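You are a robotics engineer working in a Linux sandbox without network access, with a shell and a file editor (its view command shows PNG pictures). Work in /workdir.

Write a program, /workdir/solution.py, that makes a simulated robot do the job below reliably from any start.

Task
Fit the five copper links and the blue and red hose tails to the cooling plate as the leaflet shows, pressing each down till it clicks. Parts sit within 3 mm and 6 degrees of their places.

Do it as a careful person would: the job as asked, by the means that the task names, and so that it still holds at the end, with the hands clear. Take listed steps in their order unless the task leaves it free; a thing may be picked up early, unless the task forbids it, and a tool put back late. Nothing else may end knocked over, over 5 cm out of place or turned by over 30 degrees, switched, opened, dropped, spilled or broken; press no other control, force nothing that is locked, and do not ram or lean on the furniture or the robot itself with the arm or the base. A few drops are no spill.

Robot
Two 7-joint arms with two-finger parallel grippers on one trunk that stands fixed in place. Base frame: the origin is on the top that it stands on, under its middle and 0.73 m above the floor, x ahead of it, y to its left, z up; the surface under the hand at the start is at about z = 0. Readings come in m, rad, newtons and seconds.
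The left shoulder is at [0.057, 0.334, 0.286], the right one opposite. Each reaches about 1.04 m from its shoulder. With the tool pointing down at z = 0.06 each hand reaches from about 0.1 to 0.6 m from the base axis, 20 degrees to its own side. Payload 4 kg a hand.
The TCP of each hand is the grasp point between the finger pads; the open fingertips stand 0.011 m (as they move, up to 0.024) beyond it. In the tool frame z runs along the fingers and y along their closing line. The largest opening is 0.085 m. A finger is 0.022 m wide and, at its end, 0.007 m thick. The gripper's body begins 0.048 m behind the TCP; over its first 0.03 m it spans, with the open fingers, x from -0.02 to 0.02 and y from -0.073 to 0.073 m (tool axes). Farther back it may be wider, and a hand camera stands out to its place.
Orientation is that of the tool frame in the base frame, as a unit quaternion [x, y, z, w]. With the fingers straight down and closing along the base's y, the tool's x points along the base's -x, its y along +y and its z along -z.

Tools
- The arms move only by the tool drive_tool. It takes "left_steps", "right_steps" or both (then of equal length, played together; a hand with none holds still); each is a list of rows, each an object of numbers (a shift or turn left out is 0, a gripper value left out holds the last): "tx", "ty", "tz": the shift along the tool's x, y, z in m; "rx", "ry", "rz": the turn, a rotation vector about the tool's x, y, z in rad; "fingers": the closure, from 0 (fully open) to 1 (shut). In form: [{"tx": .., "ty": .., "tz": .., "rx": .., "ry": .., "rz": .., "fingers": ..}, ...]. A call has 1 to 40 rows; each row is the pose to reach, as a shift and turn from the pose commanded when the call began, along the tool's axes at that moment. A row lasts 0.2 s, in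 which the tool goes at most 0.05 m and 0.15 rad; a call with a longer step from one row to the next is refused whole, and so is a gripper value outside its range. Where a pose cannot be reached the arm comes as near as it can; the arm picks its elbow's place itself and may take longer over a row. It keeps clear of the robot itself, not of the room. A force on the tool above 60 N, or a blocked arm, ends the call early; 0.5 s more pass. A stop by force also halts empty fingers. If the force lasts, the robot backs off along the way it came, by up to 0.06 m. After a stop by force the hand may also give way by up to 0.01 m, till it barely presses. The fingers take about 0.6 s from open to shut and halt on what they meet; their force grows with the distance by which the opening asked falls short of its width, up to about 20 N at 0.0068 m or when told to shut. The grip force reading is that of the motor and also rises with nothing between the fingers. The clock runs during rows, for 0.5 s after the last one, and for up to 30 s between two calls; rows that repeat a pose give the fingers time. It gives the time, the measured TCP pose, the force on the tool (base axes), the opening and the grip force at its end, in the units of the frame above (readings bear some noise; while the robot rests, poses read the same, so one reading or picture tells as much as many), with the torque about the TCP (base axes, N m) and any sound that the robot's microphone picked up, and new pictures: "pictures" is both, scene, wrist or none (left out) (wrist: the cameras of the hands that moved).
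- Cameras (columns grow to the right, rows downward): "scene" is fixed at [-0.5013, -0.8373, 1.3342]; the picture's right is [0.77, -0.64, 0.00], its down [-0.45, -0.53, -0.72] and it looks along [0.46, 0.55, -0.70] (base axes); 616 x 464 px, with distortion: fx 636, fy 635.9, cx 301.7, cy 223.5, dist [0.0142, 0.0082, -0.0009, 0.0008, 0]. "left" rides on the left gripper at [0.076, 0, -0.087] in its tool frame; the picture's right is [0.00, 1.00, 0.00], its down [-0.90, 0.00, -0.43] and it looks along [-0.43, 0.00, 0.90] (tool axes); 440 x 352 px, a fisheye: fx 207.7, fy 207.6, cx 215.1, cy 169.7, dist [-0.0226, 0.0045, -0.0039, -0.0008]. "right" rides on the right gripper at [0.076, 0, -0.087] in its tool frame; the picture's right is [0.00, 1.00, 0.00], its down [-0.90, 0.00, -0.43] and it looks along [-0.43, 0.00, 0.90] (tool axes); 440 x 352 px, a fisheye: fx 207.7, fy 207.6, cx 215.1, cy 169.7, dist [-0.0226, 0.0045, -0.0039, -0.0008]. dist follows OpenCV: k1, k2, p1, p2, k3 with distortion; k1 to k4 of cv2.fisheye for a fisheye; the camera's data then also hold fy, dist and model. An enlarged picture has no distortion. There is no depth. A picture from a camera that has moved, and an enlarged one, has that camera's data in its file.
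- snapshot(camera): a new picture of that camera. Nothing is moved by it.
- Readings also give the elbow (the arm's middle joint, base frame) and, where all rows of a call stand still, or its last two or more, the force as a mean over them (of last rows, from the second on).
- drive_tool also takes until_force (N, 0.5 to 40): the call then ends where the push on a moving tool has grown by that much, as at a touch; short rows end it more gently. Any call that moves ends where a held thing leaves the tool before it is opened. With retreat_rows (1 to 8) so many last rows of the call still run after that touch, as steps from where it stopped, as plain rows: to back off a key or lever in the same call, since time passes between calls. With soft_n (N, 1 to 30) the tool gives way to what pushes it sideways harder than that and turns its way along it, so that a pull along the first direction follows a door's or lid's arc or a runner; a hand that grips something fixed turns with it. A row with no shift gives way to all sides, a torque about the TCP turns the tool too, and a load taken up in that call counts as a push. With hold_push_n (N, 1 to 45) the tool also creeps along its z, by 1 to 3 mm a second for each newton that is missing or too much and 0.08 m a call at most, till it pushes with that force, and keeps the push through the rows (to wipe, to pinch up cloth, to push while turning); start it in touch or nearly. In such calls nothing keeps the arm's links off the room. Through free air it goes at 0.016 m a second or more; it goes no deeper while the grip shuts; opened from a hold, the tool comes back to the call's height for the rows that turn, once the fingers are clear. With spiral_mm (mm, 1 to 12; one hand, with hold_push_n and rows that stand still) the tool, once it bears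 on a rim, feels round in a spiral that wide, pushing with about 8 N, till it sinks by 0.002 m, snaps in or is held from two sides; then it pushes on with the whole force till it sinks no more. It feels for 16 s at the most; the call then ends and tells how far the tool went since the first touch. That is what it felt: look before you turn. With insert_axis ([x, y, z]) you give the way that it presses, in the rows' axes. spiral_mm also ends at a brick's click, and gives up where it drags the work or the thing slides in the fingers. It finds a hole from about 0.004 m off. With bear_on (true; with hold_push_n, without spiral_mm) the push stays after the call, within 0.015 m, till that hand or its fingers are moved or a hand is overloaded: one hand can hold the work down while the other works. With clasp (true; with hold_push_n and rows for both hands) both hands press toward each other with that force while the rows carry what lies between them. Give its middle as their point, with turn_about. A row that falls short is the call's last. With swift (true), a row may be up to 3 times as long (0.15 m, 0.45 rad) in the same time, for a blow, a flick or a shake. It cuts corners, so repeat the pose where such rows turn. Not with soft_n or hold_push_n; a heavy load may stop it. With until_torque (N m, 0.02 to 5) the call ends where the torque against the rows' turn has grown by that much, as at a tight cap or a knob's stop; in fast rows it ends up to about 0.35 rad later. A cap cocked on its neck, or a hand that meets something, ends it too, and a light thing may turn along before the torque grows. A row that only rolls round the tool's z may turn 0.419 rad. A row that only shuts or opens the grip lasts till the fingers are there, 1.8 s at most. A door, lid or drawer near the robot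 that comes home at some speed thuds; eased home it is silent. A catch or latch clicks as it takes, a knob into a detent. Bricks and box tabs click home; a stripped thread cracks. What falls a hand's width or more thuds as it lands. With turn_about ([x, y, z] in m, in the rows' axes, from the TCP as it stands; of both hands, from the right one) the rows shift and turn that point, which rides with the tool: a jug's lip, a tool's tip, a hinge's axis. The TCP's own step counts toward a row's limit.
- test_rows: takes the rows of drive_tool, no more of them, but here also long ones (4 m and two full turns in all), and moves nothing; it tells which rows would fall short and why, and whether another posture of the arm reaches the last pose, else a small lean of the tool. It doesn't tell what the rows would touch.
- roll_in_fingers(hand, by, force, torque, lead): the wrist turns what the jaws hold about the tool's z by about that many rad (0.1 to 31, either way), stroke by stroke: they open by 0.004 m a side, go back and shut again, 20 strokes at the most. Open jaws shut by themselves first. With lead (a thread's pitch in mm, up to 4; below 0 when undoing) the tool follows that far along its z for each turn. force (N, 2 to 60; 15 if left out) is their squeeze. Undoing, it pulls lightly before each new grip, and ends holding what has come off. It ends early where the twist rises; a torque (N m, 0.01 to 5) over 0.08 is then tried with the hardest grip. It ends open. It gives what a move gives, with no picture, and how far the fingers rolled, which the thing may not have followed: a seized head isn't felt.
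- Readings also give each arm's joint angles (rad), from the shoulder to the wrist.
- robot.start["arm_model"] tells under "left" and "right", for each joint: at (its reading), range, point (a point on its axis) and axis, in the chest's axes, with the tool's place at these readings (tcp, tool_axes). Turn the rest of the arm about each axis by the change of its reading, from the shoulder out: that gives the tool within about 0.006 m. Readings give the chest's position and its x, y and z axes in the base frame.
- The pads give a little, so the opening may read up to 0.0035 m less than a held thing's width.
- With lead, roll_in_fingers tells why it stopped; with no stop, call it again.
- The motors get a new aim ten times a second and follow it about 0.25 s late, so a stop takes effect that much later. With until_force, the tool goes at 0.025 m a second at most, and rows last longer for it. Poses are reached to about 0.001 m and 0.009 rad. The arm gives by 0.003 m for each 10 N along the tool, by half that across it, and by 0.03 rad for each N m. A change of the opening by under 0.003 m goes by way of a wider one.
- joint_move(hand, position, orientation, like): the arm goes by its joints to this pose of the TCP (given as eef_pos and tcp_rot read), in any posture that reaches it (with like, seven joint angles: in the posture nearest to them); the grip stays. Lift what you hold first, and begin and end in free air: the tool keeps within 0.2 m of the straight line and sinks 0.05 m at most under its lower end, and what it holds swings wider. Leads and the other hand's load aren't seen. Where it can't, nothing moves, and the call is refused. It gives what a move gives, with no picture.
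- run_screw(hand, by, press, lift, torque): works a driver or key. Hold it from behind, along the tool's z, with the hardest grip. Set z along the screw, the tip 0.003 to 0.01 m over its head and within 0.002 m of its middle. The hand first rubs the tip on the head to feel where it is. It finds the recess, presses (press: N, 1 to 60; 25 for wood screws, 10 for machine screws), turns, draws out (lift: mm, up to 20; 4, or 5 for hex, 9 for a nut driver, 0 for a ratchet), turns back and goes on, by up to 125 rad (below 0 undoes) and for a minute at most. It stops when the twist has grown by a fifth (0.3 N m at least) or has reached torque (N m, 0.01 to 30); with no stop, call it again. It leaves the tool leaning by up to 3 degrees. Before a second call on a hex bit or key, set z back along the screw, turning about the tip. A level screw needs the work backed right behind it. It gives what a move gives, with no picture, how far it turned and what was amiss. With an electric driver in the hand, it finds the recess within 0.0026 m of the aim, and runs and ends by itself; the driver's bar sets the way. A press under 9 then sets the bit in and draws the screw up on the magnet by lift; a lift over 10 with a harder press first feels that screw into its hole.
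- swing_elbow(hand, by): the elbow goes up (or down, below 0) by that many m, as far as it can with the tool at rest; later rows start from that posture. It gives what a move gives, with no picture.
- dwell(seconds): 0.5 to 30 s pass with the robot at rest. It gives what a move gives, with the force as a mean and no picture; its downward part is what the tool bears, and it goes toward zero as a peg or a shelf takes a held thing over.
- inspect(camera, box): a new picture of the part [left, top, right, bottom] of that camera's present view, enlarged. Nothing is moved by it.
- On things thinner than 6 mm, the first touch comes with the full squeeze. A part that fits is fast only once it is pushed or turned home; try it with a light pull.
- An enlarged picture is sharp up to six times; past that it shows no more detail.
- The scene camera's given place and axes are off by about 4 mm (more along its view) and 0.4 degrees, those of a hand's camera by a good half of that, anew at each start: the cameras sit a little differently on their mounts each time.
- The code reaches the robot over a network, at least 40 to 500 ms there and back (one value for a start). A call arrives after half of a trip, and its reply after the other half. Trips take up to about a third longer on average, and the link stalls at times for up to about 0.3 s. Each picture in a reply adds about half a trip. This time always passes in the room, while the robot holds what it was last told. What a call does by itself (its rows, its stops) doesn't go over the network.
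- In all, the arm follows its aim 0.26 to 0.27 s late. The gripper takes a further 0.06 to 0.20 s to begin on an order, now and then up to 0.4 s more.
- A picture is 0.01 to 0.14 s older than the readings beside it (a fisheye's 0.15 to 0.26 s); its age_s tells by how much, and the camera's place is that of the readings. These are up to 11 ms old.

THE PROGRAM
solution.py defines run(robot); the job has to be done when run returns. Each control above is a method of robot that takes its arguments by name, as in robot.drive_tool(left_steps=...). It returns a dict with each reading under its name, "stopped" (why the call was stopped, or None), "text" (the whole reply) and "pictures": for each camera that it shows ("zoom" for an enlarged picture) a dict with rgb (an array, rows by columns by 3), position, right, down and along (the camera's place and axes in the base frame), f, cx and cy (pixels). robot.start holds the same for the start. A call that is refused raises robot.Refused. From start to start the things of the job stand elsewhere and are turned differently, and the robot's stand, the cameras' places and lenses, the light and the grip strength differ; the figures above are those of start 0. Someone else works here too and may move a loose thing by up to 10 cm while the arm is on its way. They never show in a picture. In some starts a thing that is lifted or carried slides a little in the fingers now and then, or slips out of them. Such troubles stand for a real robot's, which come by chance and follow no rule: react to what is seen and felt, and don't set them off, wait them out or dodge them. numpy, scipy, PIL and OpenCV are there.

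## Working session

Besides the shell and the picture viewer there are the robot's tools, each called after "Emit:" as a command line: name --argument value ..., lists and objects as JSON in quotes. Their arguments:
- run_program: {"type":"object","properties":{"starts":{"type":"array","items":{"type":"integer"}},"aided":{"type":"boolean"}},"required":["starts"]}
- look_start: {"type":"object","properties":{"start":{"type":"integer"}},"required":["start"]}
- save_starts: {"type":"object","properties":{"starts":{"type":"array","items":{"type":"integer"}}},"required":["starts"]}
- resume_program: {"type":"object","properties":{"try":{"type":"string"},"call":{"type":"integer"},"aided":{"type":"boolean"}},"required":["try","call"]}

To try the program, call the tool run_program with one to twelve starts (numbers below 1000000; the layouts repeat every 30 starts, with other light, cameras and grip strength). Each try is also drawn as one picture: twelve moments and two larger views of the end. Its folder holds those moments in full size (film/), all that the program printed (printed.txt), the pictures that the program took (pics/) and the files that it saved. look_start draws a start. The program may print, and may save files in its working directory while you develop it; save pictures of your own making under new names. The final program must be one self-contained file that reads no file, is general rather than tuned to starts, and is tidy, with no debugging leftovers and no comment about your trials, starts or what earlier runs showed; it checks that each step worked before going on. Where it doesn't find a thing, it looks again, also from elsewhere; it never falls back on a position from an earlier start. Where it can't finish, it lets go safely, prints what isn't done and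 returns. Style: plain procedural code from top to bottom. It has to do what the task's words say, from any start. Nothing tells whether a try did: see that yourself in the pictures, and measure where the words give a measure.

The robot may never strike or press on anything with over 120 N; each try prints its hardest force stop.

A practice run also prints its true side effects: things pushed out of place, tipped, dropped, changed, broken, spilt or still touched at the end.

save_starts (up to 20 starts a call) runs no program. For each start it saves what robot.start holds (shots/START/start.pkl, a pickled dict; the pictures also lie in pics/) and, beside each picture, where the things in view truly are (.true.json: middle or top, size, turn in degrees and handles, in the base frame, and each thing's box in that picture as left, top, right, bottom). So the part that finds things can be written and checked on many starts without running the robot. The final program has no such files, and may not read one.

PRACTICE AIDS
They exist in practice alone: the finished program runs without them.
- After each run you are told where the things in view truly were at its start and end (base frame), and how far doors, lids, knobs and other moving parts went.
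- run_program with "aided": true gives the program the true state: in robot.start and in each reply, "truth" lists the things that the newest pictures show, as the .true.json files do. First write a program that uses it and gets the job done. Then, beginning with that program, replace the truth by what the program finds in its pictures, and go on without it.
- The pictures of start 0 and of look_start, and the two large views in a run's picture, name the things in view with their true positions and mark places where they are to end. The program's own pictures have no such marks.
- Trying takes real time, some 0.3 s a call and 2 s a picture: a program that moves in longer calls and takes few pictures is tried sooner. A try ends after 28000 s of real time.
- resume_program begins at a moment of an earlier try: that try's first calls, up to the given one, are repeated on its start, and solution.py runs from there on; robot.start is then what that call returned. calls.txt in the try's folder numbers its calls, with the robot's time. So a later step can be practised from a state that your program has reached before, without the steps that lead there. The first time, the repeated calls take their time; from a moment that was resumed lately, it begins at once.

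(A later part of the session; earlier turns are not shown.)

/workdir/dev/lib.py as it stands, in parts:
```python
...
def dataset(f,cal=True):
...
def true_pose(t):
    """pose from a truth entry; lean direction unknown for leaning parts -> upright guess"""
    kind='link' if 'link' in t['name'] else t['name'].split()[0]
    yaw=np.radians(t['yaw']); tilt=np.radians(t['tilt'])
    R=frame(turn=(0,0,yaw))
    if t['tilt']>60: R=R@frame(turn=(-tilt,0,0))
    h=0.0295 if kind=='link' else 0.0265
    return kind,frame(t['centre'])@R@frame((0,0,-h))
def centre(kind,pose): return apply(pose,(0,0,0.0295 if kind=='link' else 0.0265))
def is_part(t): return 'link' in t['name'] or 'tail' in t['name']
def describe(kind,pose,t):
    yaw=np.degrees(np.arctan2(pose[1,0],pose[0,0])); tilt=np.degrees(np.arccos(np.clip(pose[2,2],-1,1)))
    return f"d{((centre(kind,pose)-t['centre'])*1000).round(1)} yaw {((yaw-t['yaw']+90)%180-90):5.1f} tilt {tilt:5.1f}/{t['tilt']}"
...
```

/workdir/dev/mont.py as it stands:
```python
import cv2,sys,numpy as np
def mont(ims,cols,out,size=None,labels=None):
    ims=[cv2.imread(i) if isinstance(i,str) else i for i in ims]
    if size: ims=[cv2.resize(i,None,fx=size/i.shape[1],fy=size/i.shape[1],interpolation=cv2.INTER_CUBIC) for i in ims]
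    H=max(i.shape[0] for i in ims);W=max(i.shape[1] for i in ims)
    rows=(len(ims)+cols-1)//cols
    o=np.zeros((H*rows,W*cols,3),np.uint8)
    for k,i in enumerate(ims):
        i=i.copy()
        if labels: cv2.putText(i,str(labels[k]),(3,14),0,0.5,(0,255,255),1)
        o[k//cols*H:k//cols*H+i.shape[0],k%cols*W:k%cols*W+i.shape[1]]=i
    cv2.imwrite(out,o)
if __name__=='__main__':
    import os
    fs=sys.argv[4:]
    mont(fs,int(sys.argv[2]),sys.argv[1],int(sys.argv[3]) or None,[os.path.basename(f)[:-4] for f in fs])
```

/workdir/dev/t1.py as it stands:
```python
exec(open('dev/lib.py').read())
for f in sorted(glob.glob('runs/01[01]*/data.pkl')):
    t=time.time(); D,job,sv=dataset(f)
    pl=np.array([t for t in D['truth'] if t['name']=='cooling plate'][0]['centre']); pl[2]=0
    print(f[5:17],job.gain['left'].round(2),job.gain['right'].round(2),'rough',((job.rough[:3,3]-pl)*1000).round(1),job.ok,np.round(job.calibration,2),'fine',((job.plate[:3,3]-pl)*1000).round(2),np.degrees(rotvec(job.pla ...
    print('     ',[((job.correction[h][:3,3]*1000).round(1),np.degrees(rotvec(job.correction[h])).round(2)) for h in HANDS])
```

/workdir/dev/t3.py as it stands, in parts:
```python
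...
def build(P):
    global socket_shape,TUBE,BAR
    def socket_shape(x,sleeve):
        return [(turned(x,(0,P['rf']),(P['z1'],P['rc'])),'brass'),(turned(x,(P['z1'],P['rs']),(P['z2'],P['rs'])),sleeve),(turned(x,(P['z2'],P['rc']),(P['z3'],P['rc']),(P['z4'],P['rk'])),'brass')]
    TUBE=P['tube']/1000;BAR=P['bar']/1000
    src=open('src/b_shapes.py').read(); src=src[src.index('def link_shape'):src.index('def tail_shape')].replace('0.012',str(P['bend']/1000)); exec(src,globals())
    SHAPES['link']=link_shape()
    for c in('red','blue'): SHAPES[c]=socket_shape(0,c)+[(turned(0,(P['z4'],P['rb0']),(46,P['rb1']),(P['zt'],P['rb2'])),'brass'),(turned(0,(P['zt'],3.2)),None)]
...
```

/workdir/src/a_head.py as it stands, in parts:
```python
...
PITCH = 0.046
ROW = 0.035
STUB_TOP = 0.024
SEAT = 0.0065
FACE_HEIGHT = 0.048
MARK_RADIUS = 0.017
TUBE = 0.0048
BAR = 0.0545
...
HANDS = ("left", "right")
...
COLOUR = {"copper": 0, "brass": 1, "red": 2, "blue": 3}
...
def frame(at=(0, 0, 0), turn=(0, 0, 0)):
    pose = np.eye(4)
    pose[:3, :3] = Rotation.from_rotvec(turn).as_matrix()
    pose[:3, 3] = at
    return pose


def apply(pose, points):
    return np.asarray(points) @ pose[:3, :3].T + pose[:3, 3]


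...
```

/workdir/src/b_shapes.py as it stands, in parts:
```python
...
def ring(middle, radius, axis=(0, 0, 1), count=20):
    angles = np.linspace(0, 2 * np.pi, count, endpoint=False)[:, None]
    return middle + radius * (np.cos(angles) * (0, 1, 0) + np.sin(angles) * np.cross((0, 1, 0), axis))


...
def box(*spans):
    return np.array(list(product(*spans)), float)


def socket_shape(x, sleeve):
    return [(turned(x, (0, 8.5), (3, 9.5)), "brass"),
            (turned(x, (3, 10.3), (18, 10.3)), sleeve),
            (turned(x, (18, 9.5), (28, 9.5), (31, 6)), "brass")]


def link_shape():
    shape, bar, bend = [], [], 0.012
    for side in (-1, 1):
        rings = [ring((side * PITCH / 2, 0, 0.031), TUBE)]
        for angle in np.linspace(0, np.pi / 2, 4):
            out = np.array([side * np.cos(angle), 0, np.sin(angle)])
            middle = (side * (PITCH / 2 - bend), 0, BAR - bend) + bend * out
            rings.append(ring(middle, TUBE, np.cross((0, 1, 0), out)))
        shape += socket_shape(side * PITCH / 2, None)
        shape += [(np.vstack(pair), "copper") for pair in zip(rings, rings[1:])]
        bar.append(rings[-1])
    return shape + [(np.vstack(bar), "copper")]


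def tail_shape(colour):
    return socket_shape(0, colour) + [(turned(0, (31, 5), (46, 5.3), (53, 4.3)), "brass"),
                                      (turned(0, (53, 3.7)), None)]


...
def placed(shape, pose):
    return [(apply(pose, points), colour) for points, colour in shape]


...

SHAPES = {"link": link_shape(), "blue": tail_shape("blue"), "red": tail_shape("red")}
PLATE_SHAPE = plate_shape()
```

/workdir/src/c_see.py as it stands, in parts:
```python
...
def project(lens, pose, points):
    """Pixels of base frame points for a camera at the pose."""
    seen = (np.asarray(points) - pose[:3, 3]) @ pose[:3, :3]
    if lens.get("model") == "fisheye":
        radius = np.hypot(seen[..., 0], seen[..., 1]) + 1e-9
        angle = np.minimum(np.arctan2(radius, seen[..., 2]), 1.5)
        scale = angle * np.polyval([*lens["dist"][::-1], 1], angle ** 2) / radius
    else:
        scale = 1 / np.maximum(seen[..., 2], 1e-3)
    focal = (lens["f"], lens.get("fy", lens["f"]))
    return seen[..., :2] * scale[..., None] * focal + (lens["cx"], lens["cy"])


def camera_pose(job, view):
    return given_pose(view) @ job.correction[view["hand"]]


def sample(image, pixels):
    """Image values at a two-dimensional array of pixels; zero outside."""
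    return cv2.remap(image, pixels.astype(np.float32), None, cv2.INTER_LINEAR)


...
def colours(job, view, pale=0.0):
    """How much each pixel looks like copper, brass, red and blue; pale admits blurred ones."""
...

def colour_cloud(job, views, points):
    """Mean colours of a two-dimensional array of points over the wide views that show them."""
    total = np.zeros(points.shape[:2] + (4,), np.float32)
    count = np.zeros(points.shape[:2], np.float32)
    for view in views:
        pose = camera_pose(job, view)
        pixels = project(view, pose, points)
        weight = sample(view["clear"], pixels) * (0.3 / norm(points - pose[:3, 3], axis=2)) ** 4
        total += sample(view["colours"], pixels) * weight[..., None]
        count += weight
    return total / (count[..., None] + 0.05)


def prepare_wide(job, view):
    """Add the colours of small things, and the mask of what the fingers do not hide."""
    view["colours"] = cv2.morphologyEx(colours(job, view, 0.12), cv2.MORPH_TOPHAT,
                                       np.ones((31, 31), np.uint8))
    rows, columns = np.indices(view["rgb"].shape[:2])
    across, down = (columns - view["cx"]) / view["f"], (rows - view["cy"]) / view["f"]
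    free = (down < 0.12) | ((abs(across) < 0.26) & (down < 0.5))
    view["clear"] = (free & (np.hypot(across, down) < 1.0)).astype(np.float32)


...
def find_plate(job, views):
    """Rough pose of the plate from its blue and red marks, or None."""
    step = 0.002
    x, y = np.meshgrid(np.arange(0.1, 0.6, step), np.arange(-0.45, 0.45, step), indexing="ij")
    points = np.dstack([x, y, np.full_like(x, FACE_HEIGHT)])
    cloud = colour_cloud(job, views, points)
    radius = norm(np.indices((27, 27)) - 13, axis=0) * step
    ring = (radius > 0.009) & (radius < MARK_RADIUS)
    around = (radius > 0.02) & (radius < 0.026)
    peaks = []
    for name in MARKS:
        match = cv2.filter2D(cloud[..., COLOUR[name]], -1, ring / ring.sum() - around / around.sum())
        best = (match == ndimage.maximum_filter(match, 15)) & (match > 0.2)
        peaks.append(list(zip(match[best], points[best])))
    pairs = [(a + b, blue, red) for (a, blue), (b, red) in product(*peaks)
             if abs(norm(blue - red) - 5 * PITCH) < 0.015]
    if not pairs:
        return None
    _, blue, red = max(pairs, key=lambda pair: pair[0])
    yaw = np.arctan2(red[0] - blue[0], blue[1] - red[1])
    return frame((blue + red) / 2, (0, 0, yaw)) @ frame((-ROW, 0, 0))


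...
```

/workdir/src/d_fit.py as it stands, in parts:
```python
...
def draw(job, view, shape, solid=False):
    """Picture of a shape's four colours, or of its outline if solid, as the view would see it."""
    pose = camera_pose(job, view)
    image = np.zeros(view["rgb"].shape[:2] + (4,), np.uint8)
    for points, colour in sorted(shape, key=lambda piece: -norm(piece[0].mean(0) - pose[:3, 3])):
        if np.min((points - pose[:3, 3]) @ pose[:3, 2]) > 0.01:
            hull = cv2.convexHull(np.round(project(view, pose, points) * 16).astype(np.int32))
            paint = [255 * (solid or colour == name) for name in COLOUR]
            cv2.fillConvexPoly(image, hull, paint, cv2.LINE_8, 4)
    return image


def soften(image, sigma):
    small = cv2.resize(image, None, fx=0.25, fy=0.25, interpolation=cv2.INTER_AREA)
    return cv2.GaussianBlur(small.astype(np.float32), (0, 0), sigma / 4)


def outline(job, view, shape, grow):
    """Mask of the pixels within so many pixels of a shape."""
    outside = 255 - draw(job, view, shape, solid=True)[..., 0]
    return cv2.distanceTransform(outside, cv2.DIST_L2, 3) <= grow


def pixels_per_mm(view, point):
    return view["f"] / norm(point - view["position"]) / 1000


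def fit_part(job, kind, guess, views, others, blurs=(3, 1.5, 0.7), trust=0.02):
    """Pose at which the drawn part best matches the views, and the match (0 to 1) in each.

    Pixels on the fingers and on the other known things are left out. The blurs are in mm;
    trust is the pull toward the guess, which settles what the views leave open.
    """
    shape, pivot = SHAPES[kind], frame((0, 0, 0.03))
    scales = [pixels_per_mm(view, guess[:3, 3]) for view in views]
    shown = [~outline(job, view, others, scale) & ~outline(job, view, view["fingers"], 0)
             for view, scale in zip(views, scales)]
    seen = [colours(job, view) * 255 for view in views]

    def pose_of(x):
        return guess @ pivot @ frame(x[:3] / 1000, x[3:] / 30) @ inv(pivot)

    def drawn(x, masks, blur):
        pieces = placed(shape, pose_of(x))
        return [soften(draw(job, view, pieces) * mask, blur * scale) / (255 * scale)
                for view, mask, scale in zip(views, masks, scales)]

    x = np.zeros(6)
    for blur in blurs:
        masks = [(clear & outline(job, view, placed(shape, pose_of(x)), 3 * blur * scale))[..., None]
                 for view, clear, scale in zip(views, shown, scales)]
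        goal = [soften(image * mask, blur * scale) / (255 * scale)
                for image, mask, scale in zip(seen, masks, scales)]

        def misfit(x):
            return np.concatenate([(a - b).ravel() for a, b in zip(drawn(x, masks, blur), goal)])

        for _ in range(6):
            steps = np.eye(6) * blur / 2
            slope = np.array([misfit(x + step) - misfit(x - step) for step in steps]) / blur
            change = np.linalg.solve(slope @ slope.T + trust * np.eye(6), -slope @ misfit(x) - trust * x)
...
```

```bash
cd /workdir && python3 - <<'E'
s=open('src/a_head.py').read()
s=s.replace("TUBE = 0.0048","TUBE = 0.0047").replace("STUB_TOP = 0.024","STUB_TOP = 0.0232").replace("SEAT = 0.0065","SEAT = 0.0057").replace("FACE_HEIGHT = 0.048","FACE_HEIGHT = 0.0488")
open('src/a_head.py','w').write(s)
s=open('src/b_shapes.py').read()
s=s.replace("(0, 8.5), (3, 9.5)","(0, 8), (3.5, 9)").replace("(3, 10.3), (18, 10.3)","(3.5, 9.8), (18.4, 9.8)").replace("(18, 9.5), (28, 9.5), (31, 6)","(18.4, 9), (27.3, 9), (29.7, 5.2)")
s=s.replace("0, 0.031), TUBE","0, 0.0297), TUBE").replace("(31, 5), (46, 5.3), (53, 4.3)","(29.7, 4.8), (46, 4.9), (52.5, 4.2)").replace("(53, 3.7)","(52.5, 3.7)")
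s=s.replace("""SHAPES = {""",'''def kit_shape():
    """The table, the board with its lip, the plate's body and the leaflet, in the plate's frame."""
    boxes = [box((-2, 2), (-2, 2), (-FACE_HEIGHT,)),
             box((-0.1, 0.16), (-0.36, 0.36), (0.012 - FACE_HEIGHT,)),
             box((0.152, 0.16), (-0.36, 0.36), (0.036 - FACE_HEIGHT,)),
             box((-0.06, 0.06), (-0.145, 0.145), (0,))]
    boxes += [box((0.2 + z / 2, 0.4), (-0.3, 0.3), (z - FACE_HEIGHT,)) for z in np.arange(0.01, 0.28, 0.01)]
    boxes += [box((0.21 + z, 0.4), (-0.55, 0.55), (z - FACE_HEIGHT,)) for z in np.arange(0.02, 0.15, 0.02)]
    return [(points, None) for points in boxes]


def robot_shape(job):
    feet = [ring((*job.shoulder[hand][:2], 0.16), 0.047) for hand in HANDS]
    mast = [box((-0.1, 0.075), (-0.025, 0.025), (0.105,)), ring((0, 0, 0.06), 0.05), ring((0, 0, 0.3), 0.025)]
    return [(points, None) for points in feet + mast]


def relief(shape):
    """Map of the heights of a shape, seen from above."""
    heights = np.zeros(MAP_SIZE, np.float32)
    for points, _ in sorted(shape, key=lambda piece: piece[0][:, 2].max()):
        corners = np.round((points[:, :2] - MAP_CORNER) / MAP_STEP * 16).astype(np.int32)
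        cv2.fillConvexPoly(heights, cv2.convexHull(corners[:, ::-1].copy()), points[:, 2].max(), cv2.LINE_8, 4)
    return heights


def look_up(grid, corner, step, points):
    """Values of a grid at the cells nearest to the points."""
    cells = np.rint((points[..., :len(corner)] - corner) / step).astype(np.int32)
    return grid[tuple(np.clip(cells[..., k], 0, grid.shape[k] - 1) for k in range(len(corner)))]


def height_over(heights, points):
    return points[..., 2] - look_up(heights, MAP_CORNER, MAP_STEP, points)


MAP_CORNER, MAP_STEP, MAP_SIZE = (-0.2, -0.8), 0.0015, (750, 1070)
KIT_SHAPE = kit_shape()
SHAPES = {''')
open('src/b_shapes.py','w').write(s)
E
cat > src/e_find.py <<'E'


# ---------------------------------------------------------------- finding the loose parts

def probes(kind):
    """Groups of points in a part, each with the colour that should be seen there."""
    if kind != "link":
        return [(ring((0, 0, 0.011), 0.007, count=6), kind),
                (ring((0, 0, 0.025), 0.005, count=6), "brass"),
                (box((0,), (0,), (0.034, 0.04, 0.046)), "brass")]
    tube = np.array([(0.005, 0, BAR), (0.013, 0, BAR), (0.02, 0, 0.051), (0.023, 0, 0.044), (0.023, 0, 0.037)])
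    collar = ring((PITCH / 2, 0, 0.025), 0.005, count=6)
    return [(points * (side, 1, 1), colour) for points, colour in ((tube, "copper"), (collar, "brass"))
            for side in (-1, 1)]


def search_part(cloud, ground, kind, anchor, random):
    """Best pose and its score for a part that has its own colour at the anchor."""
    groups = probes(kind)
    balls = np.array([(x, 0, z) for x in ((-PITCH / 2, PITCH / 2) if kind == "link" else (0,))
                      for z in (0.01, 0.048)])
    radii = np.where(balls[:, 2] < 0.02, 0.01, 0.005)
    pivot = np.array([0, 0, 0.03])

    def score(places, turns):
        def spread(points):
            return np.einsum("nij,kj->nki", turns.as_matrix(), points - pivot) + places[:, None]
        found = [look_up(cloud[COLOUR[colour]], CLOUD_CORNER, CLOUD_STEP, spread(points)).mean(1)
                 for points, colour in groups]
        gap = np.min(height_over(ground, spread(balls)) - radii, axis=1)
        return np.exp(np.log(np.array(found) + 0.03).mean(0)) / (1 + (gap / 0.015) ** 2)

    count = 2000
    tilts = np.where(random.random(count) < 0.4, 0, random.uniform(0, 1.9, count))
    turns = Rotation.from_euler("ZXZ", np.c_[random.uniform(0, 7, count), tilts, random.uniform(0, 7, count)])
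    places = anchor - turns.apply(random.choice(groups[0][0], count) - pivot)
    for noise in (1, 0.8, 0.6, 0.4, 0.3, 0.2):
        best = np.tile(np.argsort(-score(places, turns))[:50], 20)
        places = places[best] + random.normal(0, 0.004 * noise, (len(best), 3))
        turns = Rotation.from_rotvec(random.normal(0, 0.15 * noise, (len(best), 3))) * turns[best]
    scores = score(places, turns)
    best = np.argmax(scores)
    return frame(places[best], turns[best].as_rotvec()) @ frame(-pivot), scores[best]


def find_parts(job, views):
    """Loose parts that the wide views show, roughly, the most certain first."""
    fixed = fixed_shape(job)
    views = [dict(view, clear=view["clear"] * ~outline(job, view, fixed, 1.5)) for view in views]
    points = np.moveaxis(np.indices(CLOUD_SIZE), 0, -1) * CLOUD_STEP + CLOUD_CORNER
    cloud = np.stack([colour_cloud(job, views, points[:, :, k]) for k in range(CLOUD_SIZE[2])], axis=2)
    cloud = np.moveaxis(cloud, -1, 0).copy()
    ground = relief(placed(KIT_SHAPE[:4], job.plate) + fixed)
    possible = abs(height_over(ground, points) - 0.035) < 0.035
    brass_near = ndimage.maximum_filter(ndimage.uniform_filter(cloud[COLOUR["brass"]], 3), 21)
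    random, parts = np.random.default_rng(0), []
    for kind, colour, tries in (("link", "copper", 14), ("red", "red", 4), ("blue", "blue", 4)):
        promise = ndimage.uniform_filter(cloud[COLOUR[colour]], 3) * brass_near * possible
        for _ in range(tries):
            anchor = points[np.unravel_index(np.argmax(promise), CLOUD_SIZE)]
            pose, score = search_part(cloud, ground, kind, anchor, random)
            inside = np.vstack([apply(pose, group) for group, _ in probes(kind)])
            for point, reach in [(anchor, 8)] + [(point, 5) for point in inside]:
                promise[cells_around(point, reach)] = 0
            if score > LEAST_SCORE:
                parts.append(SimpleNamespace(kind=kind, pose=pose, score=score))
                for point in inside:
                    cloud[(slice(None), *cells_around(point, 2))] = 0
    return sorted(parts, key=lambda part: -part.score)


def cells_around(point, reach):
    middle = np.rint((point - CLOUD_CORNER) / CLOUD_STEP).astype(int)
    return tuple(slice(max(k - reach, 0), max(k + reach + 1, 0)) for k in middle)


def fixed_shape(job):
    """The plate's marks and stubs and the parts that are fitted."""
    return placed(PLATE_SHAPE, job.plate) + parts_shape(job.fitted)


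def parts_shape(parts):
    return [piece for part in parts for piece in placed(SHAPES[part.kind], part.pose)]


CLOUD_CORNER, CLOUD_STEP, CLOUD_SIZE = (0.0, -0.66, 0.0), 0.003, (210, 440, 40)
LEAST_SCORE = 0.12
E
cat > dev/t4.py <<'E'
exec(open('dev/lib.py').read())
for f in sorted(glob.glob(sys.argv[1])):
    D,job,sv=dataset(f); job.fitted=[]
    t0=time.time(); P=find_parts(job,sv); print(f,round(time.time()-t0,1))
    T=[t for t in D['truth'] if is_part(t)]
    for p in P:
        c=[t for t in T if true_pose(t)[0]==p.kind and norm(centre(p.kind,p.pose)-t['centre'])<0.02]
        if c: T.remove(c[0])
        print('  ',p.kind.ljust(5),round(p.score,2),describe(p.kind,p.pose,c[0]) if c else 'FALSE %s'%centre(p.kind,p.pose).round(3))
    if T: print('   MISSED',T)
E
python3 dev/t4.py 'runs/01[01]*/data.pkl'
```

```text
runs/010_start13/data.pkl 22.3
   link  0.92 d[ 4.3 -0.1  0.5] yaw   2.3 tilt   2.6/0
   link  0.9 d[ 4.4  1.  -2.4] yaw   2.5 tilt   8.8/0
   link  0.86 d[ 3.6  3.7 -2.5] yaw   0.1 tilt   5.9/0
   link  0.79 d[-0.4  0.3 -3.5] yaw   1.9 tilt   2.6/0
   link  0.73 d[-3.2  0.8 -1.9] yaw   2.6 tilt  14.2/0
   blue  0.68 d[ 0.7  1.4 -3.4] yaw  81.2 tilt   2.9/0
   link  0.59 FALSE [0.183 0.081 0.029]
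   link  0.58 FALSE [ 0.452 -0.357  0.044]
   link  0.56 FALSE [0.446 0.63  0.026]
   link  0.51 FALSE [ 0.194 -0.084  0.026]
   link  0.51 FALSE [0.464 0.591 0.038]
   link  0.5 FALSE [0.433 0.577 0.038]
   link  0.48 FALSE [ 0.45  -0.34   0.012]
   red   0.43 d[-0.5  3.  -3.8] yaw -53.4 tilt  36.3/0
   link  0.28 FALSE [ 0.312 -0.303  0.041]
   link  0.27 FALSE [0.512 0.532 0.036]
   blue  0.26 FALSE [ 0.356 -0.18   0.044]
   red   0.21 FALSE [0.551 0.014 0.024]
   blue  0.18 FALSE [ 0.351 -0.201  0.045]
   red   0.13 FALSE [ 0.325 -0.292  0.047]
runs/011_start14/data.pkl 27.3
   link  0.95 d[ 4.5  2.2 -0.7] yaw   2.2 tilt   9.0/0
   link  0.92 d[ 3.9 -0.7 -0.5] yaw   2.5 tilt  13.0/0
   link  0.9 d[-3.1  0.1 -1.4] yaw   0.3 tilt  30.9/23
   link  0.86 d[-0.4 -0.3  2. ] yaw   0.9 tilt 105.6/98
   link  0.75 FALSE [0.482 0.34  0.032]
   blue  0.73 d[ 0.8  1.7 -0.8] yaw  70.7 tilt   5.5/0
   link  0.68 FALSE [0.456 0.322 0.044]
   link  0.68 FALSE [ 0.449 -0.001  0.052]
   link  0.56 FALSE [ 0.461 -0.058  0.071]
   link  0.56 FALSE [0.206 0.263 0.039]
   link  0.52 FALSE [ 0.18  -0.209  0.026]
   link  0.48 FALSE [ 0.18  -0.057  0.024]
   link  0.46 FALSE [0.472 0.374 0.03 ]
   red   0.45 d[ 1.2  0.4 -3.5] yaw -74.1 tilt  28.0/0
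   link  0.44 FALSE [0.185 0.232 0.029]
   link  0.29 FALSE [ 0.315 -0.212  0.042]
   blue  0.26 FALSE [ 0.271 -0.153  0.046]
   red   0.19 FALSE [ 0.318 -0.196  0.042]
   blue  0.16 FALSE [ 0.27  -0.173  0.047]
   MISSED [{'name': 'copper link', 'centre': [0.45, -0.031, 0.042], 'size': [0.065, 0.019, 0.059], 'yaw': -89.0, 'tilt': 0, 'foot_top_z': [0.012, 0.071]}]
runs/011_start16/data.pkl 37.1
   link  0.94 d[ 3.4 -1.1  0.1] yaw   0.9 tilt  19.3/0
   blue  0.93 d[-5.1  1.   1.1] yaw -16.7 tilt  92.0/92
   link  0.92 d[ 2.3  1.7 -0.5] yaw   2.3 tilt   3.0/0
   link  0.8 d[ 2.7  2.1 -1.8] yaw  -0.3 tilt   8.0/0
   link  0.8 d[ 1.5 -1.8 -1.4] yaw  -1.2 tilt  13.4/0
   link  0.75 d[ 1.1  1.2 -3.2] yaw   1.6 tilt   0.2/0
   link  0.69 FALSE [0.493 0.622 0.035]
   link  0.63 FALSE [0.197 0.328 0.049]
   link  0.52 FALSE [0.164 0.283 0.037]
   link  0.51 FALSE [ 0.148 -0.107  0.039]
   link  0.47 FALSE [0.11  0.243 0.028]
   link  0.45 FALSE [0.111 0.228 0.027]
   red   0.43 d[-2.6  2.2 -2.6] yaw -35.5 tilt  37.7/0
   blue  0.33 FALSE [0.123 0.036 0.023]
   link  0.31 FALSE [0.475 0.613 0.04 ]
   link  0.3 FALSE [ 0.095 -0.104  0.022]
   link  0.28 FALSE [ 0.331 -0.291  0.042]
   blue  0.26 FALSE [0.153 0.03  0.03 ]
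   red   0.14 FALSE [ 0.337 -0.275  0.045]
runs/011_start28/data.pkl 41.5
   link  0.88 d[ 2.9  2.  -2.5] yaw  -0.8 tilt  17.8/0
   link  0.88 d[1.  1.2 3.9] yaw   1.7 tilt 106.0/98
   link  0.86 d[ 2.8  0.  -0.3] yaw  -0.7 tilt  13.6/15
   link  0.83 d[-1.7 -1.4 -3.1] yaw   0.6 tilt   9.8/0
   link  0.8 d[-0.6  0.8 -0.6] yaw  -5.9 tilt   4.2/0
   link  0.7 FALSE [ 0.239 -0.343  0.047]
   link  0.61 FALSE [ 0.227 -0.143  0.047]
   link  0.57 FALSE [ 0.165 -0.298  0.028]
   link  0.51 FALSE [ 0.428 -0.235  0.039]
   link  0.5 FALSE [0.255 0.188 0.048]
   link  0.42 FALSE [0.18  0.089 0.03 ]
   link  0.41 FALSE [ 0.223 -0.172  0.015]
   blue  0.39 FALSE [ 0.199 -0.315  0.028]
   link  0.37 FALSE [ 0.206 -0.322  0.031]
   link  0.33 FALSE [ 0.173 -0.281  0.032]
   red   0.3 d[-4.3 -2.4 -4.8] yaw  39.4 tilt  27.4/0
   red   0.25 FALSE [ 0.173 -0.302  0.02 ]
   red   0.24 FALSE [ 0.171 -0.264  0.03 ]
   blue  0.13 FALSE [ 0.205 -0.3    0.033]
   MISSED [{'name': 'blue hose tail', 'centre': [0.173, -0.307, 0.009], 'size': [0.019, 0.019, 0.053], 'yaw': -108.0, 'tilt': 92, 'foot_top_z': [-0.005, 0.023]}]
runs/011_start31/data.pkl 22.1
   link  0.92 d[ 4.   1.9 -1.9] yaw  -4.0 tilt  24.1/16
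   link  0.85 d[3.2 0.1 3.7] yaw   1.0 tilt 107.4/98
   link  0.84 d[ 0.5  0.7 -1.4] yaw   2.5 tilt   5.0/0
   link  0.74 d[ 1.8  0.7 -2.4] yaw  -4.8 tilt  11.0/0
   blue  0.73 d[ 2.7  0.  -2.2] yaw -23.3 tilt   8.3/0
   link  0.7 d[ 4.3 -1.5 -2. ] yaw  -0.7 tilt  17.8/0
   link  0.61 FALSE [ 0.446 -0.33   0.046]
   link  0.57 FALSE [0.187 0.304 0.031]
   link  0.54 FALSE [0.326 0.332 0.045]
   link  0.49 FALSE [0.427 0.283 0.047]
   link  0.47 FALSE [0.199 0.064 0.013]
   red   0.45 d[-0.8  0.1 -1.7] yaw -86.5 tilt  13.8/0
   link  0.35 FALSE [0.207 0.299 0.034]
   link  0.33 FALSE [0.427 0.004 0.042]
   blue  0.31 FALSE [ 0.208 -0.207  0.036]
   link  0.29 FALSE [0.521 0.599 0.031]
   red   0.27 FALSE [0.59  0.05  0.026]
   link  0.21 FALSE [0.512 0.528 0.04 ]
runs/011_start6/data.pkl 18.1
   link  0.92 d[ 0.1  3.3 -3.5] yaw  -1.4 tilt  14.9/15
   link  0.9 d[ 1.1  2.1 -4.1] yaw  -1.0 tilt  12.8/13
   link  0.79 d[-1.9  1.5 -3.4] yaw   0.7 tilt   2.4/0
   link  0.78 d[ 2.8  1.3 -0.9] yaw  -1.3 tilt   3.9/0
   blue  0.77 d[ 2.6 -0.2 -0.6] yaw -48.2 tilt   3.8/0
   link  0.77 d[ 1.   2.2 -3.3] yaw   2.4 tilt   4.8/0
   red   0.56 d[ 1.6  4.2 15.7] yaw -65.3 tilt  33.4/92
   link  0.55 FALSE [0.204 0.125 0.039]
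   link  0.55 FALSE [ 0.411 -0.115  0.048]
   link  0.52 FALSE [ 0.394 -0.433  0.029]
   link  0.51 FALSE [ 0.179 -0.137  0.03 ]
   link  0.44 FALSE [ 0.381 -0.392  0.045]
   link  0.42 FALSE [ 0.39  -0.098  0.075]
   link  0.42 FALSE [ 0.27  -0.369  0.041]
   link  0.4 FALSE [0.173 0.147 0.031]
   link  0.32 FALSE [0.448 0.267 0.071]
   blue  0.27 FALSE [ 0.207 -0.03   0.039]
   red   0.18 FALSE [ 0.182 -0.154  0.026]
   blue  0.18 FALSE [ 0.193 -0.039  0.034]
   red   0.15 FALSE [ 0.183 -0.119  0.032]
runs/011_start9/data.pkl 28.2
   link  0.96 d[ 2.8  0.5 -2.1] yaw  -3.0 tilt  22.4/20
   link  0.94 d[ 3.8  0.1 -1. ] yaw   2.3 tilt   4.4/0
   link  0.89 d[ 0.1 -1.7  2.2] yaw   3.8 tilt 108.2/98
   link  0.83 d[-1.4 -2.  -2.5] yaw  -1.7 tilt  11.1/0
   link  0.82 d[ 2.  -0.9 -3.4] yaw  -2.4 tilt   7.9/0
   blue  0.68 d[-0.6  0.3 -1.9] yaw  -3.1 tilt  29.5/0
   red   0.6 d[-0.5  5.  11.8] yaw  29.9 tilt  54.0/92
   link  0.58 FALSE [ 0.21  -0.321  0.048]
   link  0.58 FALSE [ 0.187 -0.04   0.035]
   link  0.57 FALSE [ 0.373 -0.483  0.032]
   link  0.53 FALSE [ 0.175 -0.348  0.03 ]
   link  0.52 FALSE [0.44  0.192 0.047]
   link  0.49 FALSE [0.416 0.105 0.048]
   link  0.47 FALSE [ 0.179 -0.223  0.034]
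   link  0.4 FALSE [ 0.179 -0.243  0.021]
   link  0.39 FALSE [ 0.183 -0.333  0.022]
   blue  0.35 FALSE [ 0.456 -0.247  0.049]
   red   0.28 FALSE [ 0.374 -0.457  0.025]
   red   0.2 FALSE [ 0.387 -0.448  0.042]
   blue  0.18 FALSE [ 0.466 -0.215  0.059]
   blue  0.13 FALSE [ 0.493 -0.418  0.046]
```

```bash
cd /workdir && python3 - <<'E'
s=open('src/c_see.py').read()
a=s.index('def colour_cloud'); b=s.index('def prepare_wide')
s=s[:a]+'''def colour_cloud(job, views, corner, size, step):
    """A grid of points and, for each, the colours on which the wide views agree."""
    points = np.moveaxis(np.indices(size), 0, -1) * step + corner
    flat = points.reshape(size[0], -1, 3)
    total, count = 0, 0.05
    for view in views:
        pixels = project(view, camera_pose(job, view), flat)
        weight = sample(view["clear"], pixels) * (0.3 / norm(flat - view["position"], axis=2)) ** 3
        total += sample(np.sqrt(view["colours"]), pixels) * weight[..., None]
        count += weight
    return points, np.moveaxis(total / count[..., None], -1, 0).reshape(4, *size) ** 2


'''+s[b:]
s=s.replace('''    x, y = np.meshgrid(np.arange(0.1, 0.6, step), np.arange(-0.45, 0.45, step), indexing="ij")
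    points = np.dstack([x, y, np.full_like(x, FACE_HEIGHT)])
    cloud = colour_cloud(job, views, points)
''','''    points, cloud = colour_cloud(job, views, (0.1, -0.45, FACE_HEIGHT), (250, 450, 1), step)
''').replace("cloud[..., COLOUR[name]], -1","cloud[COLOUR[name], ..., 0], -1").replace("points[best])))","points[best, 0])))")
s=s.replace("scale = angle * np.polyval([*lens[\"dist\"][::-1], 1], angle ** 2) / radius","scale = angle * np.polyval([*lens[\"dist\"][::-1], 1], angle * angle) / radius")
open('src/c_see.py','w').write(s)

s=open('src/d_fit.py').read()
s=s.replace('''    shown = [~outline(job, view, others, scale) & ~outline(job, view, view["fingers"], 0)
             for view, scale in zip(views, scales)]
    seen = [colours(job, view) * 255 for view in views]
''','''    shown = [(view["clear"] > 0.5) & ~outline(job, view, others, scale) for view, scale in zip(views, scales)]
''').replace('''        goal = [soften(image * mask, blur * scale) / (255 * scale)
                for image, mask, scale in zip(seen, masks, scales)]''','''        goal = [soften(view["colours"] * mask, blur * scale) / scale
                for view, mask, scale in zip(views, masks, scales)]''')
a=s.index('    pose = camera_pose(job, view)\n    image'); b=s.index('def soften')
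s=s[:a]+'''    image = np.zeros(view["colours"].shape, np.uint8)
    if not shape:
        return image
    pose = camera_pose(job, view)
    points = np.vstack([points for points, _ in shape])
    ends = np.cumsum([0] + [len(points) for points, _ in shape])
    pixels = np.rint(np.clip(project(view, pose, points), -5000, 5000) * 16).astype(np.int32)
    distance = np.add.reduceat(norm(points - pose[:3, 3], axis=1), ends[:-1]) / np.diff(ends)
    ahead = np.minimum.reduceat((points - pose[:3, 3]) @ pose[:3, 2], ends[:-1]) > 0.01
    for k in np.argsort(-distance):
        if ahead[k]:
            paint = [255 * (solid or shape[k][1] == name) for name in COLOUR]
            cv2.fillConvexPoly(image, cv2.convexHull(pixels[ends[k]:ends[k + 1]]), paint, cv2.LINE_8, 4)
    return image


'''+s[b:]
open('src/d_fit.py','w').write(s)

s=open('src/e_find.py').read()
a=s.index('def search_part'); b=s.index('    groups = probes(kind)')
s=s[:a]+'''def search_part(job, views, ground, kind, anchor):
    """Rough pose of a part that has its own colour at the anchor, by a narrowing random search."""
    corner, step, random = anchor - 0.06, 0.003, job.random
    _, cloud = colour_cloud(job, views, corner, (41, 41, 41), step)
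'''+s[b:]
s=s.replace("CLOUD_CORNER, CLOUD_STEP, spread","corner, step, spread")
a=s.index('    scores = score(places, turns)'); b=s.index('def fixed_shape')
s=s[:a]+'''    best = np.argmax(score(places, turns))
    return frame(places[best], turns[best].as_rotvec()) @ frame(-pivot)


def cut_out(job, view, point):
    """The part of a wide view round a point, enlarged to a common scale."""
    gain = 1.6 / pixels_per_mm(view, point)
    shift = 100 - gain * project(view, camera_pose(job, view), point)
    cut = {name: cv2.warpAffine(view[name], np.c_[gain * np.eye(2), shift], (200, 200))
           for name in ("colours", "clear")}
    return dict(view, **cut, f=gain * view["f"], fy=gain * view["fy"],
                cx=gain * view["cx"] + shift[0], cy=gain * view["cy"] + shift[1])


def find_parts(job, views):
    """Loose parts that the wide views show, the most certain first."""
    fixed = fixed_shape(job)
    views = [dict(view, clear=view["clear"] * ~outline(job, view, fixed, 1.5)) for view in views]
    points, cloud = colour_cloud(job, views, (0, -0.66, 0.002), (105, 220, 20), 0.006)
    ground = relief(placed(KIT_SHAPE[:4], job.plate) + fixed)
    possible = abs(height_over(ground, points) - 0.035) < 0.035
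    brass_near = ndimage.maximum_filter(cloud[COLOUR["brass"]], 11)
    parts = []
    for kind, colour, tries in (("link", "copper", 12), ("red", "red", 3), ("blue", "blue", 3)):
        promise = ndimage.gaussian_filter(cloud[COLOUR[colour]], 0.7) * brass_near * possible
        peaks = (promise == ndimage.maximum_filter(promise, 5)) & (promise > 0.02)
        for anchor in points[peaks][np.argsort(-promise[peaks])]:
            if colour_cloud(job, views, anchor, (1, 1, 1), 0)[1][COLOUR[colour]].item() < 0.08:
                continue
            near = [view for view in views
                    if sample(view["clear"], project(view, camera_pose(job, view), [[anchor]])).item() > 0.5]
            near = sorted(near, key=lambda view: norm(anchor - view["position"]))[:4]
            if len(near) < 2:
                continue
            pose = search_part(job, near, ground, kind, anchor)
            cuts = [cut_out(job, view, apply(pose, (0, 0, 0.03))) for view in near]
            pose, match = fit_part(job, kind, pose, cuts, parts_shape(parts), blurs=(3, 2))
            job.tried.append((kind, pose, match))
            if np.median(match) > 0.6:
                parts.append(SimpleNamespace(kind=kind, pose=pose, match=np.median(match)))
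                for view in views:
                    view["colours"] = view["colours"] * ~outline(job, view, parts_shape(parts[-1:]), 2)[..., None]
            tries -= 1
            if not tries:
                break
    return sorted(parts, key=lambda part: -part.match)


'''+s[b:]
s=s[:s.index('\n\nCLOUD_CORNER')]
open('src/e_find.py','w').write(s)
E
cat > dev/t4.py <<'E'
exec(open('dev/lib.py').read())
for f in sorted(glob.glob(sys.argv[1])):
    D,job,sv=dataset(f); job.fitted=[]; job.random=np.random.default_rng(0); job.tried=[]
    t0=time.time(); P=find_parts(job,sv); print(f,round(time.time()-t0,1))
    T=[t for t in D['truth'] if is_part(t)]
    fl=[]
    for kind,pose,m in job.tried:
        c=[t for t in T if true_pose(t)[0]==kind and norm(centre(kind,pose)-t['centre'])<0.012]
        if c: T.remove(c[0]); print('  ',kind.ljust(5),m.round(2),describe(kind,pose,c[0]))
        else: fl.append(f'{kind} {np.median(m):.2f} {(centre(kind,pose)*1000).round().astype(int)}')
    print('   FALSE',fl)
    if T: print('   MISSED',T)
E
python3 dev/t4.py 'runs/01[01]*/data.pkl'
```

```text
runs/010_start13/data.pkl 12.1
   link  [0.98 0.96 0.97 0.94] d[ 0.1  0.8 -0.3] yaw   0.8 tilt   2.0/0
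   link  [0.95 0.97 0.94 0.96] d[ 0.   1.  -0.9] yaw   0.3 tilt   1.6/0
   link  [0.95 0.95 0.94 0.96] d[ 0.2  1.6 -1.1] yaw  -0.2 tilt   1.1/0
   link  [0.95 0.96 0.95 0.97] d[-0.   1.2 -1.5] yaw  -0.2 tilt   1.0/0
   link  [0.98 0.95] d[0.2 1.  0.4] yaw  -1.1 tilt   1.1/0
   red   [0.74 0.82 0.84 0.85] d[0.2 0.6 0. ] yaw -41.0 tilt   2.4/0
   blue  [0.96 0.91 0.95 0.96] d[0.3 0.8 1. ] yaw -21.0 tilt   2.8/0
   FALSE ['link 0.54 [486 360  65]', 'link 0.35 [ 313 -300   24]', 'link 0.60 [495 363  58]', 'link 0.66 [ 471 -293   24]', 'link 0.53 [470 307  28]', 'link 0.51 [470 297  24]', 'link 0.41 [551  13  29]', 'red 0.07 [554 -18  24]', 'red 0.16 [554  18  22]', 'blue 0.36 [ 497 -328   37]', 'blue 0.24 [ 494 -297   49]']
runs/011_start14/data.pkl 9.7
   link  [0.89 0.87] d[ 1.   1.6 -1.3] yaw   1.4 tilt  23.0/23
   link  [0.98 0.98 0.97 0.93] d[1.2 1.4 2.2] yaw  -0.7 tilt   1.7/0
   link  [0.96 0.96 0.95 0.96] d[1.  1.4 1. ] yaw   0.4 tilt   1.3/0
   link  [0.96 0.98 0.87 0.93] d[1.  1.4 0.3] yaw   0.6 tilt  97.9/98
   red   [0.83 0.79 0.78 0.76] d[0.8 1.3 2.2] yaw  64.6 tilt   7.3/0
   blue  [0.91 0.93 0.89 0.62] d[0.7 1.1 1.6] yaw  72.0 tilt   3.5/0
   FALSE ['link 0.75 [463 -24  34]', 'link 0.46 [471 385  23]', 'link 0.44 [ 316 -201   32]', 'link 0.33 [556 -10  35]', 'link 0.38 [562 -33  29]', 'link 0.53 [ 471 -186   32]', 'link 0.47 [ 470 -208   65]', 'link 0.42 [470 167  66]', 'red 0.10 [565 -36  31]', 'blue 0.29 [ 497 -281   33]', 'blue 0.20 [ 497 -261   42]']
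   MISSED [{'name': 'copper link', 'centre': [0.45, -0.031, 0.042], 'size': [0.065, 0.019, 0.059], 'yaw': -89.0, 'tilt': 0, 'foot_top_z': [0.012, 0.071]}]
runs/011_start16/data.pkl 9.2
   link  [0.96 0.97 0.96 0.91] d[-0.5  0.6  1.6] yaw  -0.8 tilt   0.4/0
   link  [0.95 0.95 0.92 0.95] d[0.  0.3 0.2] yaw   0.5 tilt   4.0/0
   link  [0.96 0.95] d[-0.2  0.6  3. ] yaw   3.2 tilt   3.9/0
   link  [0.96 0.94 0.97 0.88] d[-0.8  0.8  1.4] yaw   0.7 tilt   1.6/0
   link  [0.98 0.97 0.96 0.96] d[ 1.   1.3 -0.4] yaw   0.1 tilt   0.5/0
   blue  [0.94 0.93 0.85 0.92] d[-0.5  0.6  1. ] yaw -12.8 tilt  88.8/92
   FALSE ['link 0.54 [475 414  34]', 'link 0.37 [ 332 -284   43]', 'link 0.61 [486 425  33]', 'link 0.38 [419 369  24]', 'link 0.39 [417 370  18]', 'link 0.36 [523  53  34]', 'link 0.29 [523  36  34]', 'red 0.09 [523  27  25]', 'blue 0.28 [ 451 -298   39]']
   MISSED [{'name': 'red hose tail', 'centre': [0.333, -0.284, 0.038], 'size': [0.019, 0.019, 0.053], 'yaw': 40.0, 'tilt': 0, 'foot_top_z': [0.012, 0.065]}]
runs/011_start28/data.pkl 9.4
   link  [0.97 0.97 0.96 0.98] d[-0.1  0.6  0.4] yaw   0.1 tilt   1.5/0
   link  [0.97 0.96 0.96] d[-1.   0.3  0.5] yaw  -0.6 tilt  14.6/15
   link  [0.96 0.95 0.94] d[ 0.6  0.3 -0.1] yaw  -0.2 tilt   2.1/0
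   link  [0.98 0.98 0.96] d[0.2 0.4 0.4] yaw  -0.2 tilt   1.0/0
   link  [0.98 0.96 0.91 0.96] d[-0.1  1.4  0.2] yaw   0.3 tilt  98.6/98
   red   [0.77 0.75 0.75 0.81] d[0.3 0.2 1.4] yaw  -6.9 tilt   5.8/0
   blue  [0.95 0.89 0.87 0.83] d[-1.5  0.5 -0.6] yaw   0.6 tilt  89.0/92
   FALSE ['link 0.44 [ 164 -296   15]', 'link 0.32 [470 244  20]', 'link 0.48 [ 544 -125   35]', 'link 0.47 [ 470 -390   22]', 'link 0.39 [556 -57  29]', 'link 0.49 [ 470 -345   63]', 'link 0.47 [469 186  25]', 'red 0.01 [ 543 -148   35]', 'red 0.11 [569 -37  27]']
runs/011_start31/data.pkl 9.0
   link  [0.96 0.96 0.92 0.92] d[-0.2  1.2  0.1] yaw   1.0 tilt  15.1/16
   link  [0.95 0.94 0.94 0.96] d[1.1 0.8 0.4] yaw   0.3 tilt   0.3/0
   link  [0.96 0.93 0.93 0.94] d[ 1.4  0.1 -0.3] yaw   0.3 tilt  97.0/98
   link  [0.93 0.95] d[ 1.2  0.9 -1.2] yaw   0.5 tilt   3.0/0
   link  [0.95 0.98] d[ 0.2  0.4 -0.3] yaw   0.2 tilt   2.2/0
   red   [0.82 0.77 0.44 0.68] d[0.7 0.4 1.6] yaw  49.9 tilt   4.6/0
   blue  [0.96 0.95 0.94 0.87] d[0.1 0.4 0.5] yaw -29.6 tilt   2.6/0
   FALSE ['link 0.57 [499 366  41]', 'link 0.65 [ 470 -284   30]', 'link 0.36 [431  -4  50]', 'link 0.57 [594 -31  19]', 'link 0.51 [583  -2  42]', 'link 0.41 [579  16  32]', 'link 0.45 [581  14  40]', 'red 0.19 [575 -90  33]', 'blue 0.34 [ 498 -335   37]']
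runs/011_start6/data.pkl 11.3
   link  [0.98 0.96 0.96] d[1.2 0.8 0.8] yaw   0.3 tilt   0.1/0
   link  [0.98 0.98 0.98 0.95] d[ 0.2  1.3 -0.6] yaw  -0.1 tilt   1.7/0
   link  [0.97 0.96 0.93] d[ 1.1 -0.4 -0.1] yaw   0.0 tilt  15.3/15
   link  [0.98 0.95 0.95 0.97] d[-0.3  0.2  0.5] yaw   0.8 tilt  11.8/13
   link  [0.97 0.97 0.94 0.98] d[ 0.8  0.7 -0.2] yaw   0.7 tilt   2.4/0
   red   [0.81 0.78 0.83 0.74] d[0.3 0.5 0.6] yaw  -2.0 tilt  90.8/92
   blue  [0.95 0.97 0.96 0.94] d[0.2 0.4 0.9] yaw  79.0 tilt   3.6/0
   FALSE ['link 0.38 [ 179 -137   26]', 'link 0.51 [592 -55  26]', 'link 0.33 [572 -48  40]', 'link 0.48 [470 245  25]', 'link 0.45 [469 104  46]', 'link 0.49 [470 256  27]', 'link 0.58 [471 263  24]', 'red 0.00 [ 556 -118   90]', 'blue 0.33 [ 499 -375   43]']
runs/011_start9/data.pkl 8.9
   link  [0.98 0.97 0.97 0.93] d[0.5 0.3 1.4] yaw   0.7 tilt  20.0/20
   link  [0.97 0.96 0.92] d[ 0.6  0.9 -0.8] yaw  -0.5 tilt   2.1/0
   link  [0.97 0.97 0.96 0.96] d[ 0.5  0.8 -0.2] yaw   0.0 tilt  98.0/98
   link  [0.96 0.97 0.95 0.97] d[0.9 0.9 0.9] yaw  -2.0 tilt   2.4/0
   link  [0.97 0.97 0.96] d[ 0.8  0.8 -0.5] yaw  -1.0 tilt   2.2/0
   red   [0.88 0.87 0.46] d[-0.1  1.6 -0.1] yaw -19.1 tilt  94.1/92
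   blue  [0.9  0.92 0.81] d[0.4 0.5 2. ] yaw  70.8 tilt   9.0/0
   FALSE ['link 0.51 [ 373 -486   25]', 'link 0.45 [ 551 -153   30]', 'link 0.48 [ 457 -266   62]', 'link 0.46 [ 462 -276   35]', 'link 0.51 [593 -82  35]', 'link 0.39 [ 466 -254   58]', 'link 0.45 [469 182  29]']
```

```bash
cd /workdir && cat > dev/t5.py <<'E'
exec(open('dev/lib.py').read())
def hv(job,v):
    rgb=v['rgb']*job.gain[v['hand']]; h,_,b=cv2.split(cv2.cvtColor(rgb,cv2.COLOR_RGB2HSV)); return (h+60)%360-60,(b-rgb.min(2))/(b+12)
for f in sorted(glob.glob(sys.argv[1])):
    D,job,sv=dataset(f)
    print(f, sv[0]['cx'],[d['pic']['cx'] for d in D['data'] if d['tag']=='close'][0])
    for tag in('survey','close'):
      S={}
      for d in D['data']:
        if d['tag']!=tag: continue
        v=d['pic']; v.setdefault('colours',np.zeros(v['rgb'].shape[:2]+(4,)))
        sh=[]
        for t in D['truth']:
            if is_part(t) and t['tilt']==0: k,p=true_pose(t); sh+=placed(SHAPES[k],p)
        im=draw(job,v,sh); h,s=hv(job,v)
        k=np.ones((2,2) if tag=='survey' else (7,7),np.uint8)
        ok=v['clear']>0 if tag=='survey' else True
        for n,c in COLOUR.items():
            m=(cv2.erode(im[...,c],k)>0)&ok; S.setdefault(n,[]).append(np.c_[h[m],s[m]])
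        lip=placed([(box((.152,.16),(y,y+.02),(.014-FACE_HEIGHT,.036-FACE_HEIGHT)),None) for y in np.arange(-.36,.35,.02)],job.plate)
        m=outline(job,v,lip,0)&~outline(job,v,sh,4)&ok&(s>0.25); S.setdefault('lip',[]).append(np.c_[h[m],s[m]])
      o='  '+tag[:4]
      for n,a in S.items():
        a=np.vstack(a)
        if len(a)>5: o+=f" {n[:3]} h{np.percentile(a[:,0],(10,50,90)).round().astype(int)} s{(np.percentile(a[:,1],(10,50,90))*100).round().astype(int)}"
      print(o)
E
python3 dev/t5.py 'runs/01[01]*/data.pkl'; python3 dev/t1.py | grep rough | cut -c60-; sed -i 's/\* focal + (lens\["cx"\], lens\["cy"\])/* focal + (lens["cx"] - 0.5, lens["cy"] - 0.5)/' src/c_see.py;  python3 dev/t1.py | grep rough | cut -c60-
```

```text
runs/010_start13/data.pkl 215.1 222.5
  surv cop h[19 23 37] s[21 57 80] bra h[34 40 48] s[27 60 79] red h[ 3  7 17] s[39 70 78] blu h[219 228 251] s[ 9 33 59] lip h[31 34 36] s[27 30 35]
  clos cop h[19 21 32] s[45 72 78] bra h[36 39 47] s[60 73 79] red h[1 3 4] s[43 53 66] blu h[221 224 227] s[36 45 57] lip h[30 32 49] s[26 30 41]
runs/011_start14/data.pkl 215.1 220.4
  surv cop h[19 23 37] s[23 54 75] bra h[34 40 45] s[22 57 75] red h[ 3  8 19] s[ 8 63 73] blu h[ 30 228 248] s[ 5 30 59] lip h[31 33 36] s[28 32 38]
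  clos cop h[18 20 26] s[51 71 76] bra h[36 39 44] s[63 72 77] red h[0 2 6] s[43 58 69] blu h[222 224 227] s[34 50 60] lip h[31 35 44] s[28 38 51]
runs/011_start16/data.pkl 215.1 218.0
  surv cop h[18 22 33] s[29 53 73] bra h[34 40 45] s[23 52 71] red h[ 6 11 22] s[22 64 73] lip h[33 35 38] s[27 33 40]
  clos cop h[19 20 27] s[47 72 77] bra h[37 40 48] s[61 73 77] red h[2 4 5] s[51 62 71] lip h[33 35 43] s[31 37 44]
runs/011_start28/data.pkl 215.1 222.7
  surv cop h[19 22 30] s[31 59 77] bra h[35 41 46] s[34 59 77] red h[ 2 12 25] s[31 60 71] lip h[32 34 36] s[27 31 37]
  clos cop h[17 20 27] s[52 72 77] bra h[35 39 48] s[61 72 78] red h[ 2  4 11] s[50 63 74] lip h[33 35 37] s[29 33 40]
runs/011_start31/data.pkl 215.1 217.8
  surv cop h[17 22 34] s[25 53 76] bra h[32 40 44] s[25 53 75] red h[ 4  9 17] s[21 53 71] blu h[210 225 239] s[16 37 56] lip h[31 34 36] s[27 31 36]
  clos cop h[16 20 26] s[49 72 77] bra h[34 39 44] s[63 73 78] red h[1 4 8] s[44 49 59] blu h[213 220 224] s[44 54 63] lip h[30 33 42] s[27 36 46]
runs/011_start6/data.pkl 215.1 218.0
  surv cop h[18 21 28] s[30 55 75] bra h[34 40 45] s[27 53 73] blu h[208 220 226] s[23 44 64] lip h[31 33 35] s[27 31 36]
  clos cop h[18 20 27] s[47 72 76] bra h[36 39 48] s[60 72 77] blu h[210 216 223] s[38 51 66] lip h[31 33 35] s[28 36 40]
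runs/011_start9/data.pkl 215.1 220.4
  surv cop h[18 22 34] s[28 57 76] bra h[34 40 46] s[25 55 76] blu h[224 230 258] s[ 8 30 57] lip h[32 34 37] s[27 31 36]
  clos cop h[18 20 28] s[50 72 77] bra h[34 39 47] s[60 73 78] blu h[ 33 218 233] s[20 29 60] lip h[31 34 43] s[27 37 42]
 2.  48.8] True [16.    0.16] fine [-1.15  0.45 48.48] 0.04 0.8
 2.3 48.8] True [16.    0.24] fine [-0.57  0.53 49.13] 0.0 1.2
-2.  48.8] True [16.    0.31] fine [-1.26  0.4  48.9 ] 0.23 0.9
 1.  48.8] True [16.    0.19] fine [-1.36 -0.11 48.85] -0.05 0.9
 0.7 48.8] True [16.    0.27] fine [-0.99 -0.32 48.58] -0.18 0.9
 2.  48.8] True [16.    0.13] fine [-0.68  0.19 49.08] 0.17 0.7
 2.7 48.8] True [16.    0.24] fine [-1.06  0.28 48.66] 0.05 0.8
-0.3 48.8] True [16.    0.15] fine [-1.15  0.47 48.57] 0.13 0.8
 1.3 48.8] True [16.    0.24] fine [-0.6   0.54 49.25] 0.03 1.1
-3.  48.8] True [16.    0.29] fine [-1.29  0.4  49.04] 0.25 0.9
 1.3 48.8] True [16.    0.16] fine [-1.39 -0.12 48.9 ] -0.05 0.8
-1.  48.8] True [16.    0.24] fine [-1.03 -0.31 48.66] -0.16 0.9
 2.  48.8] True [16.    0.13] fine [-0.71  0.19 49.18] 0.22 0.8
 1.7 48.8] True [16.    0.22] fine [-1.06  0.3  48.69] 0.1 1.0
```

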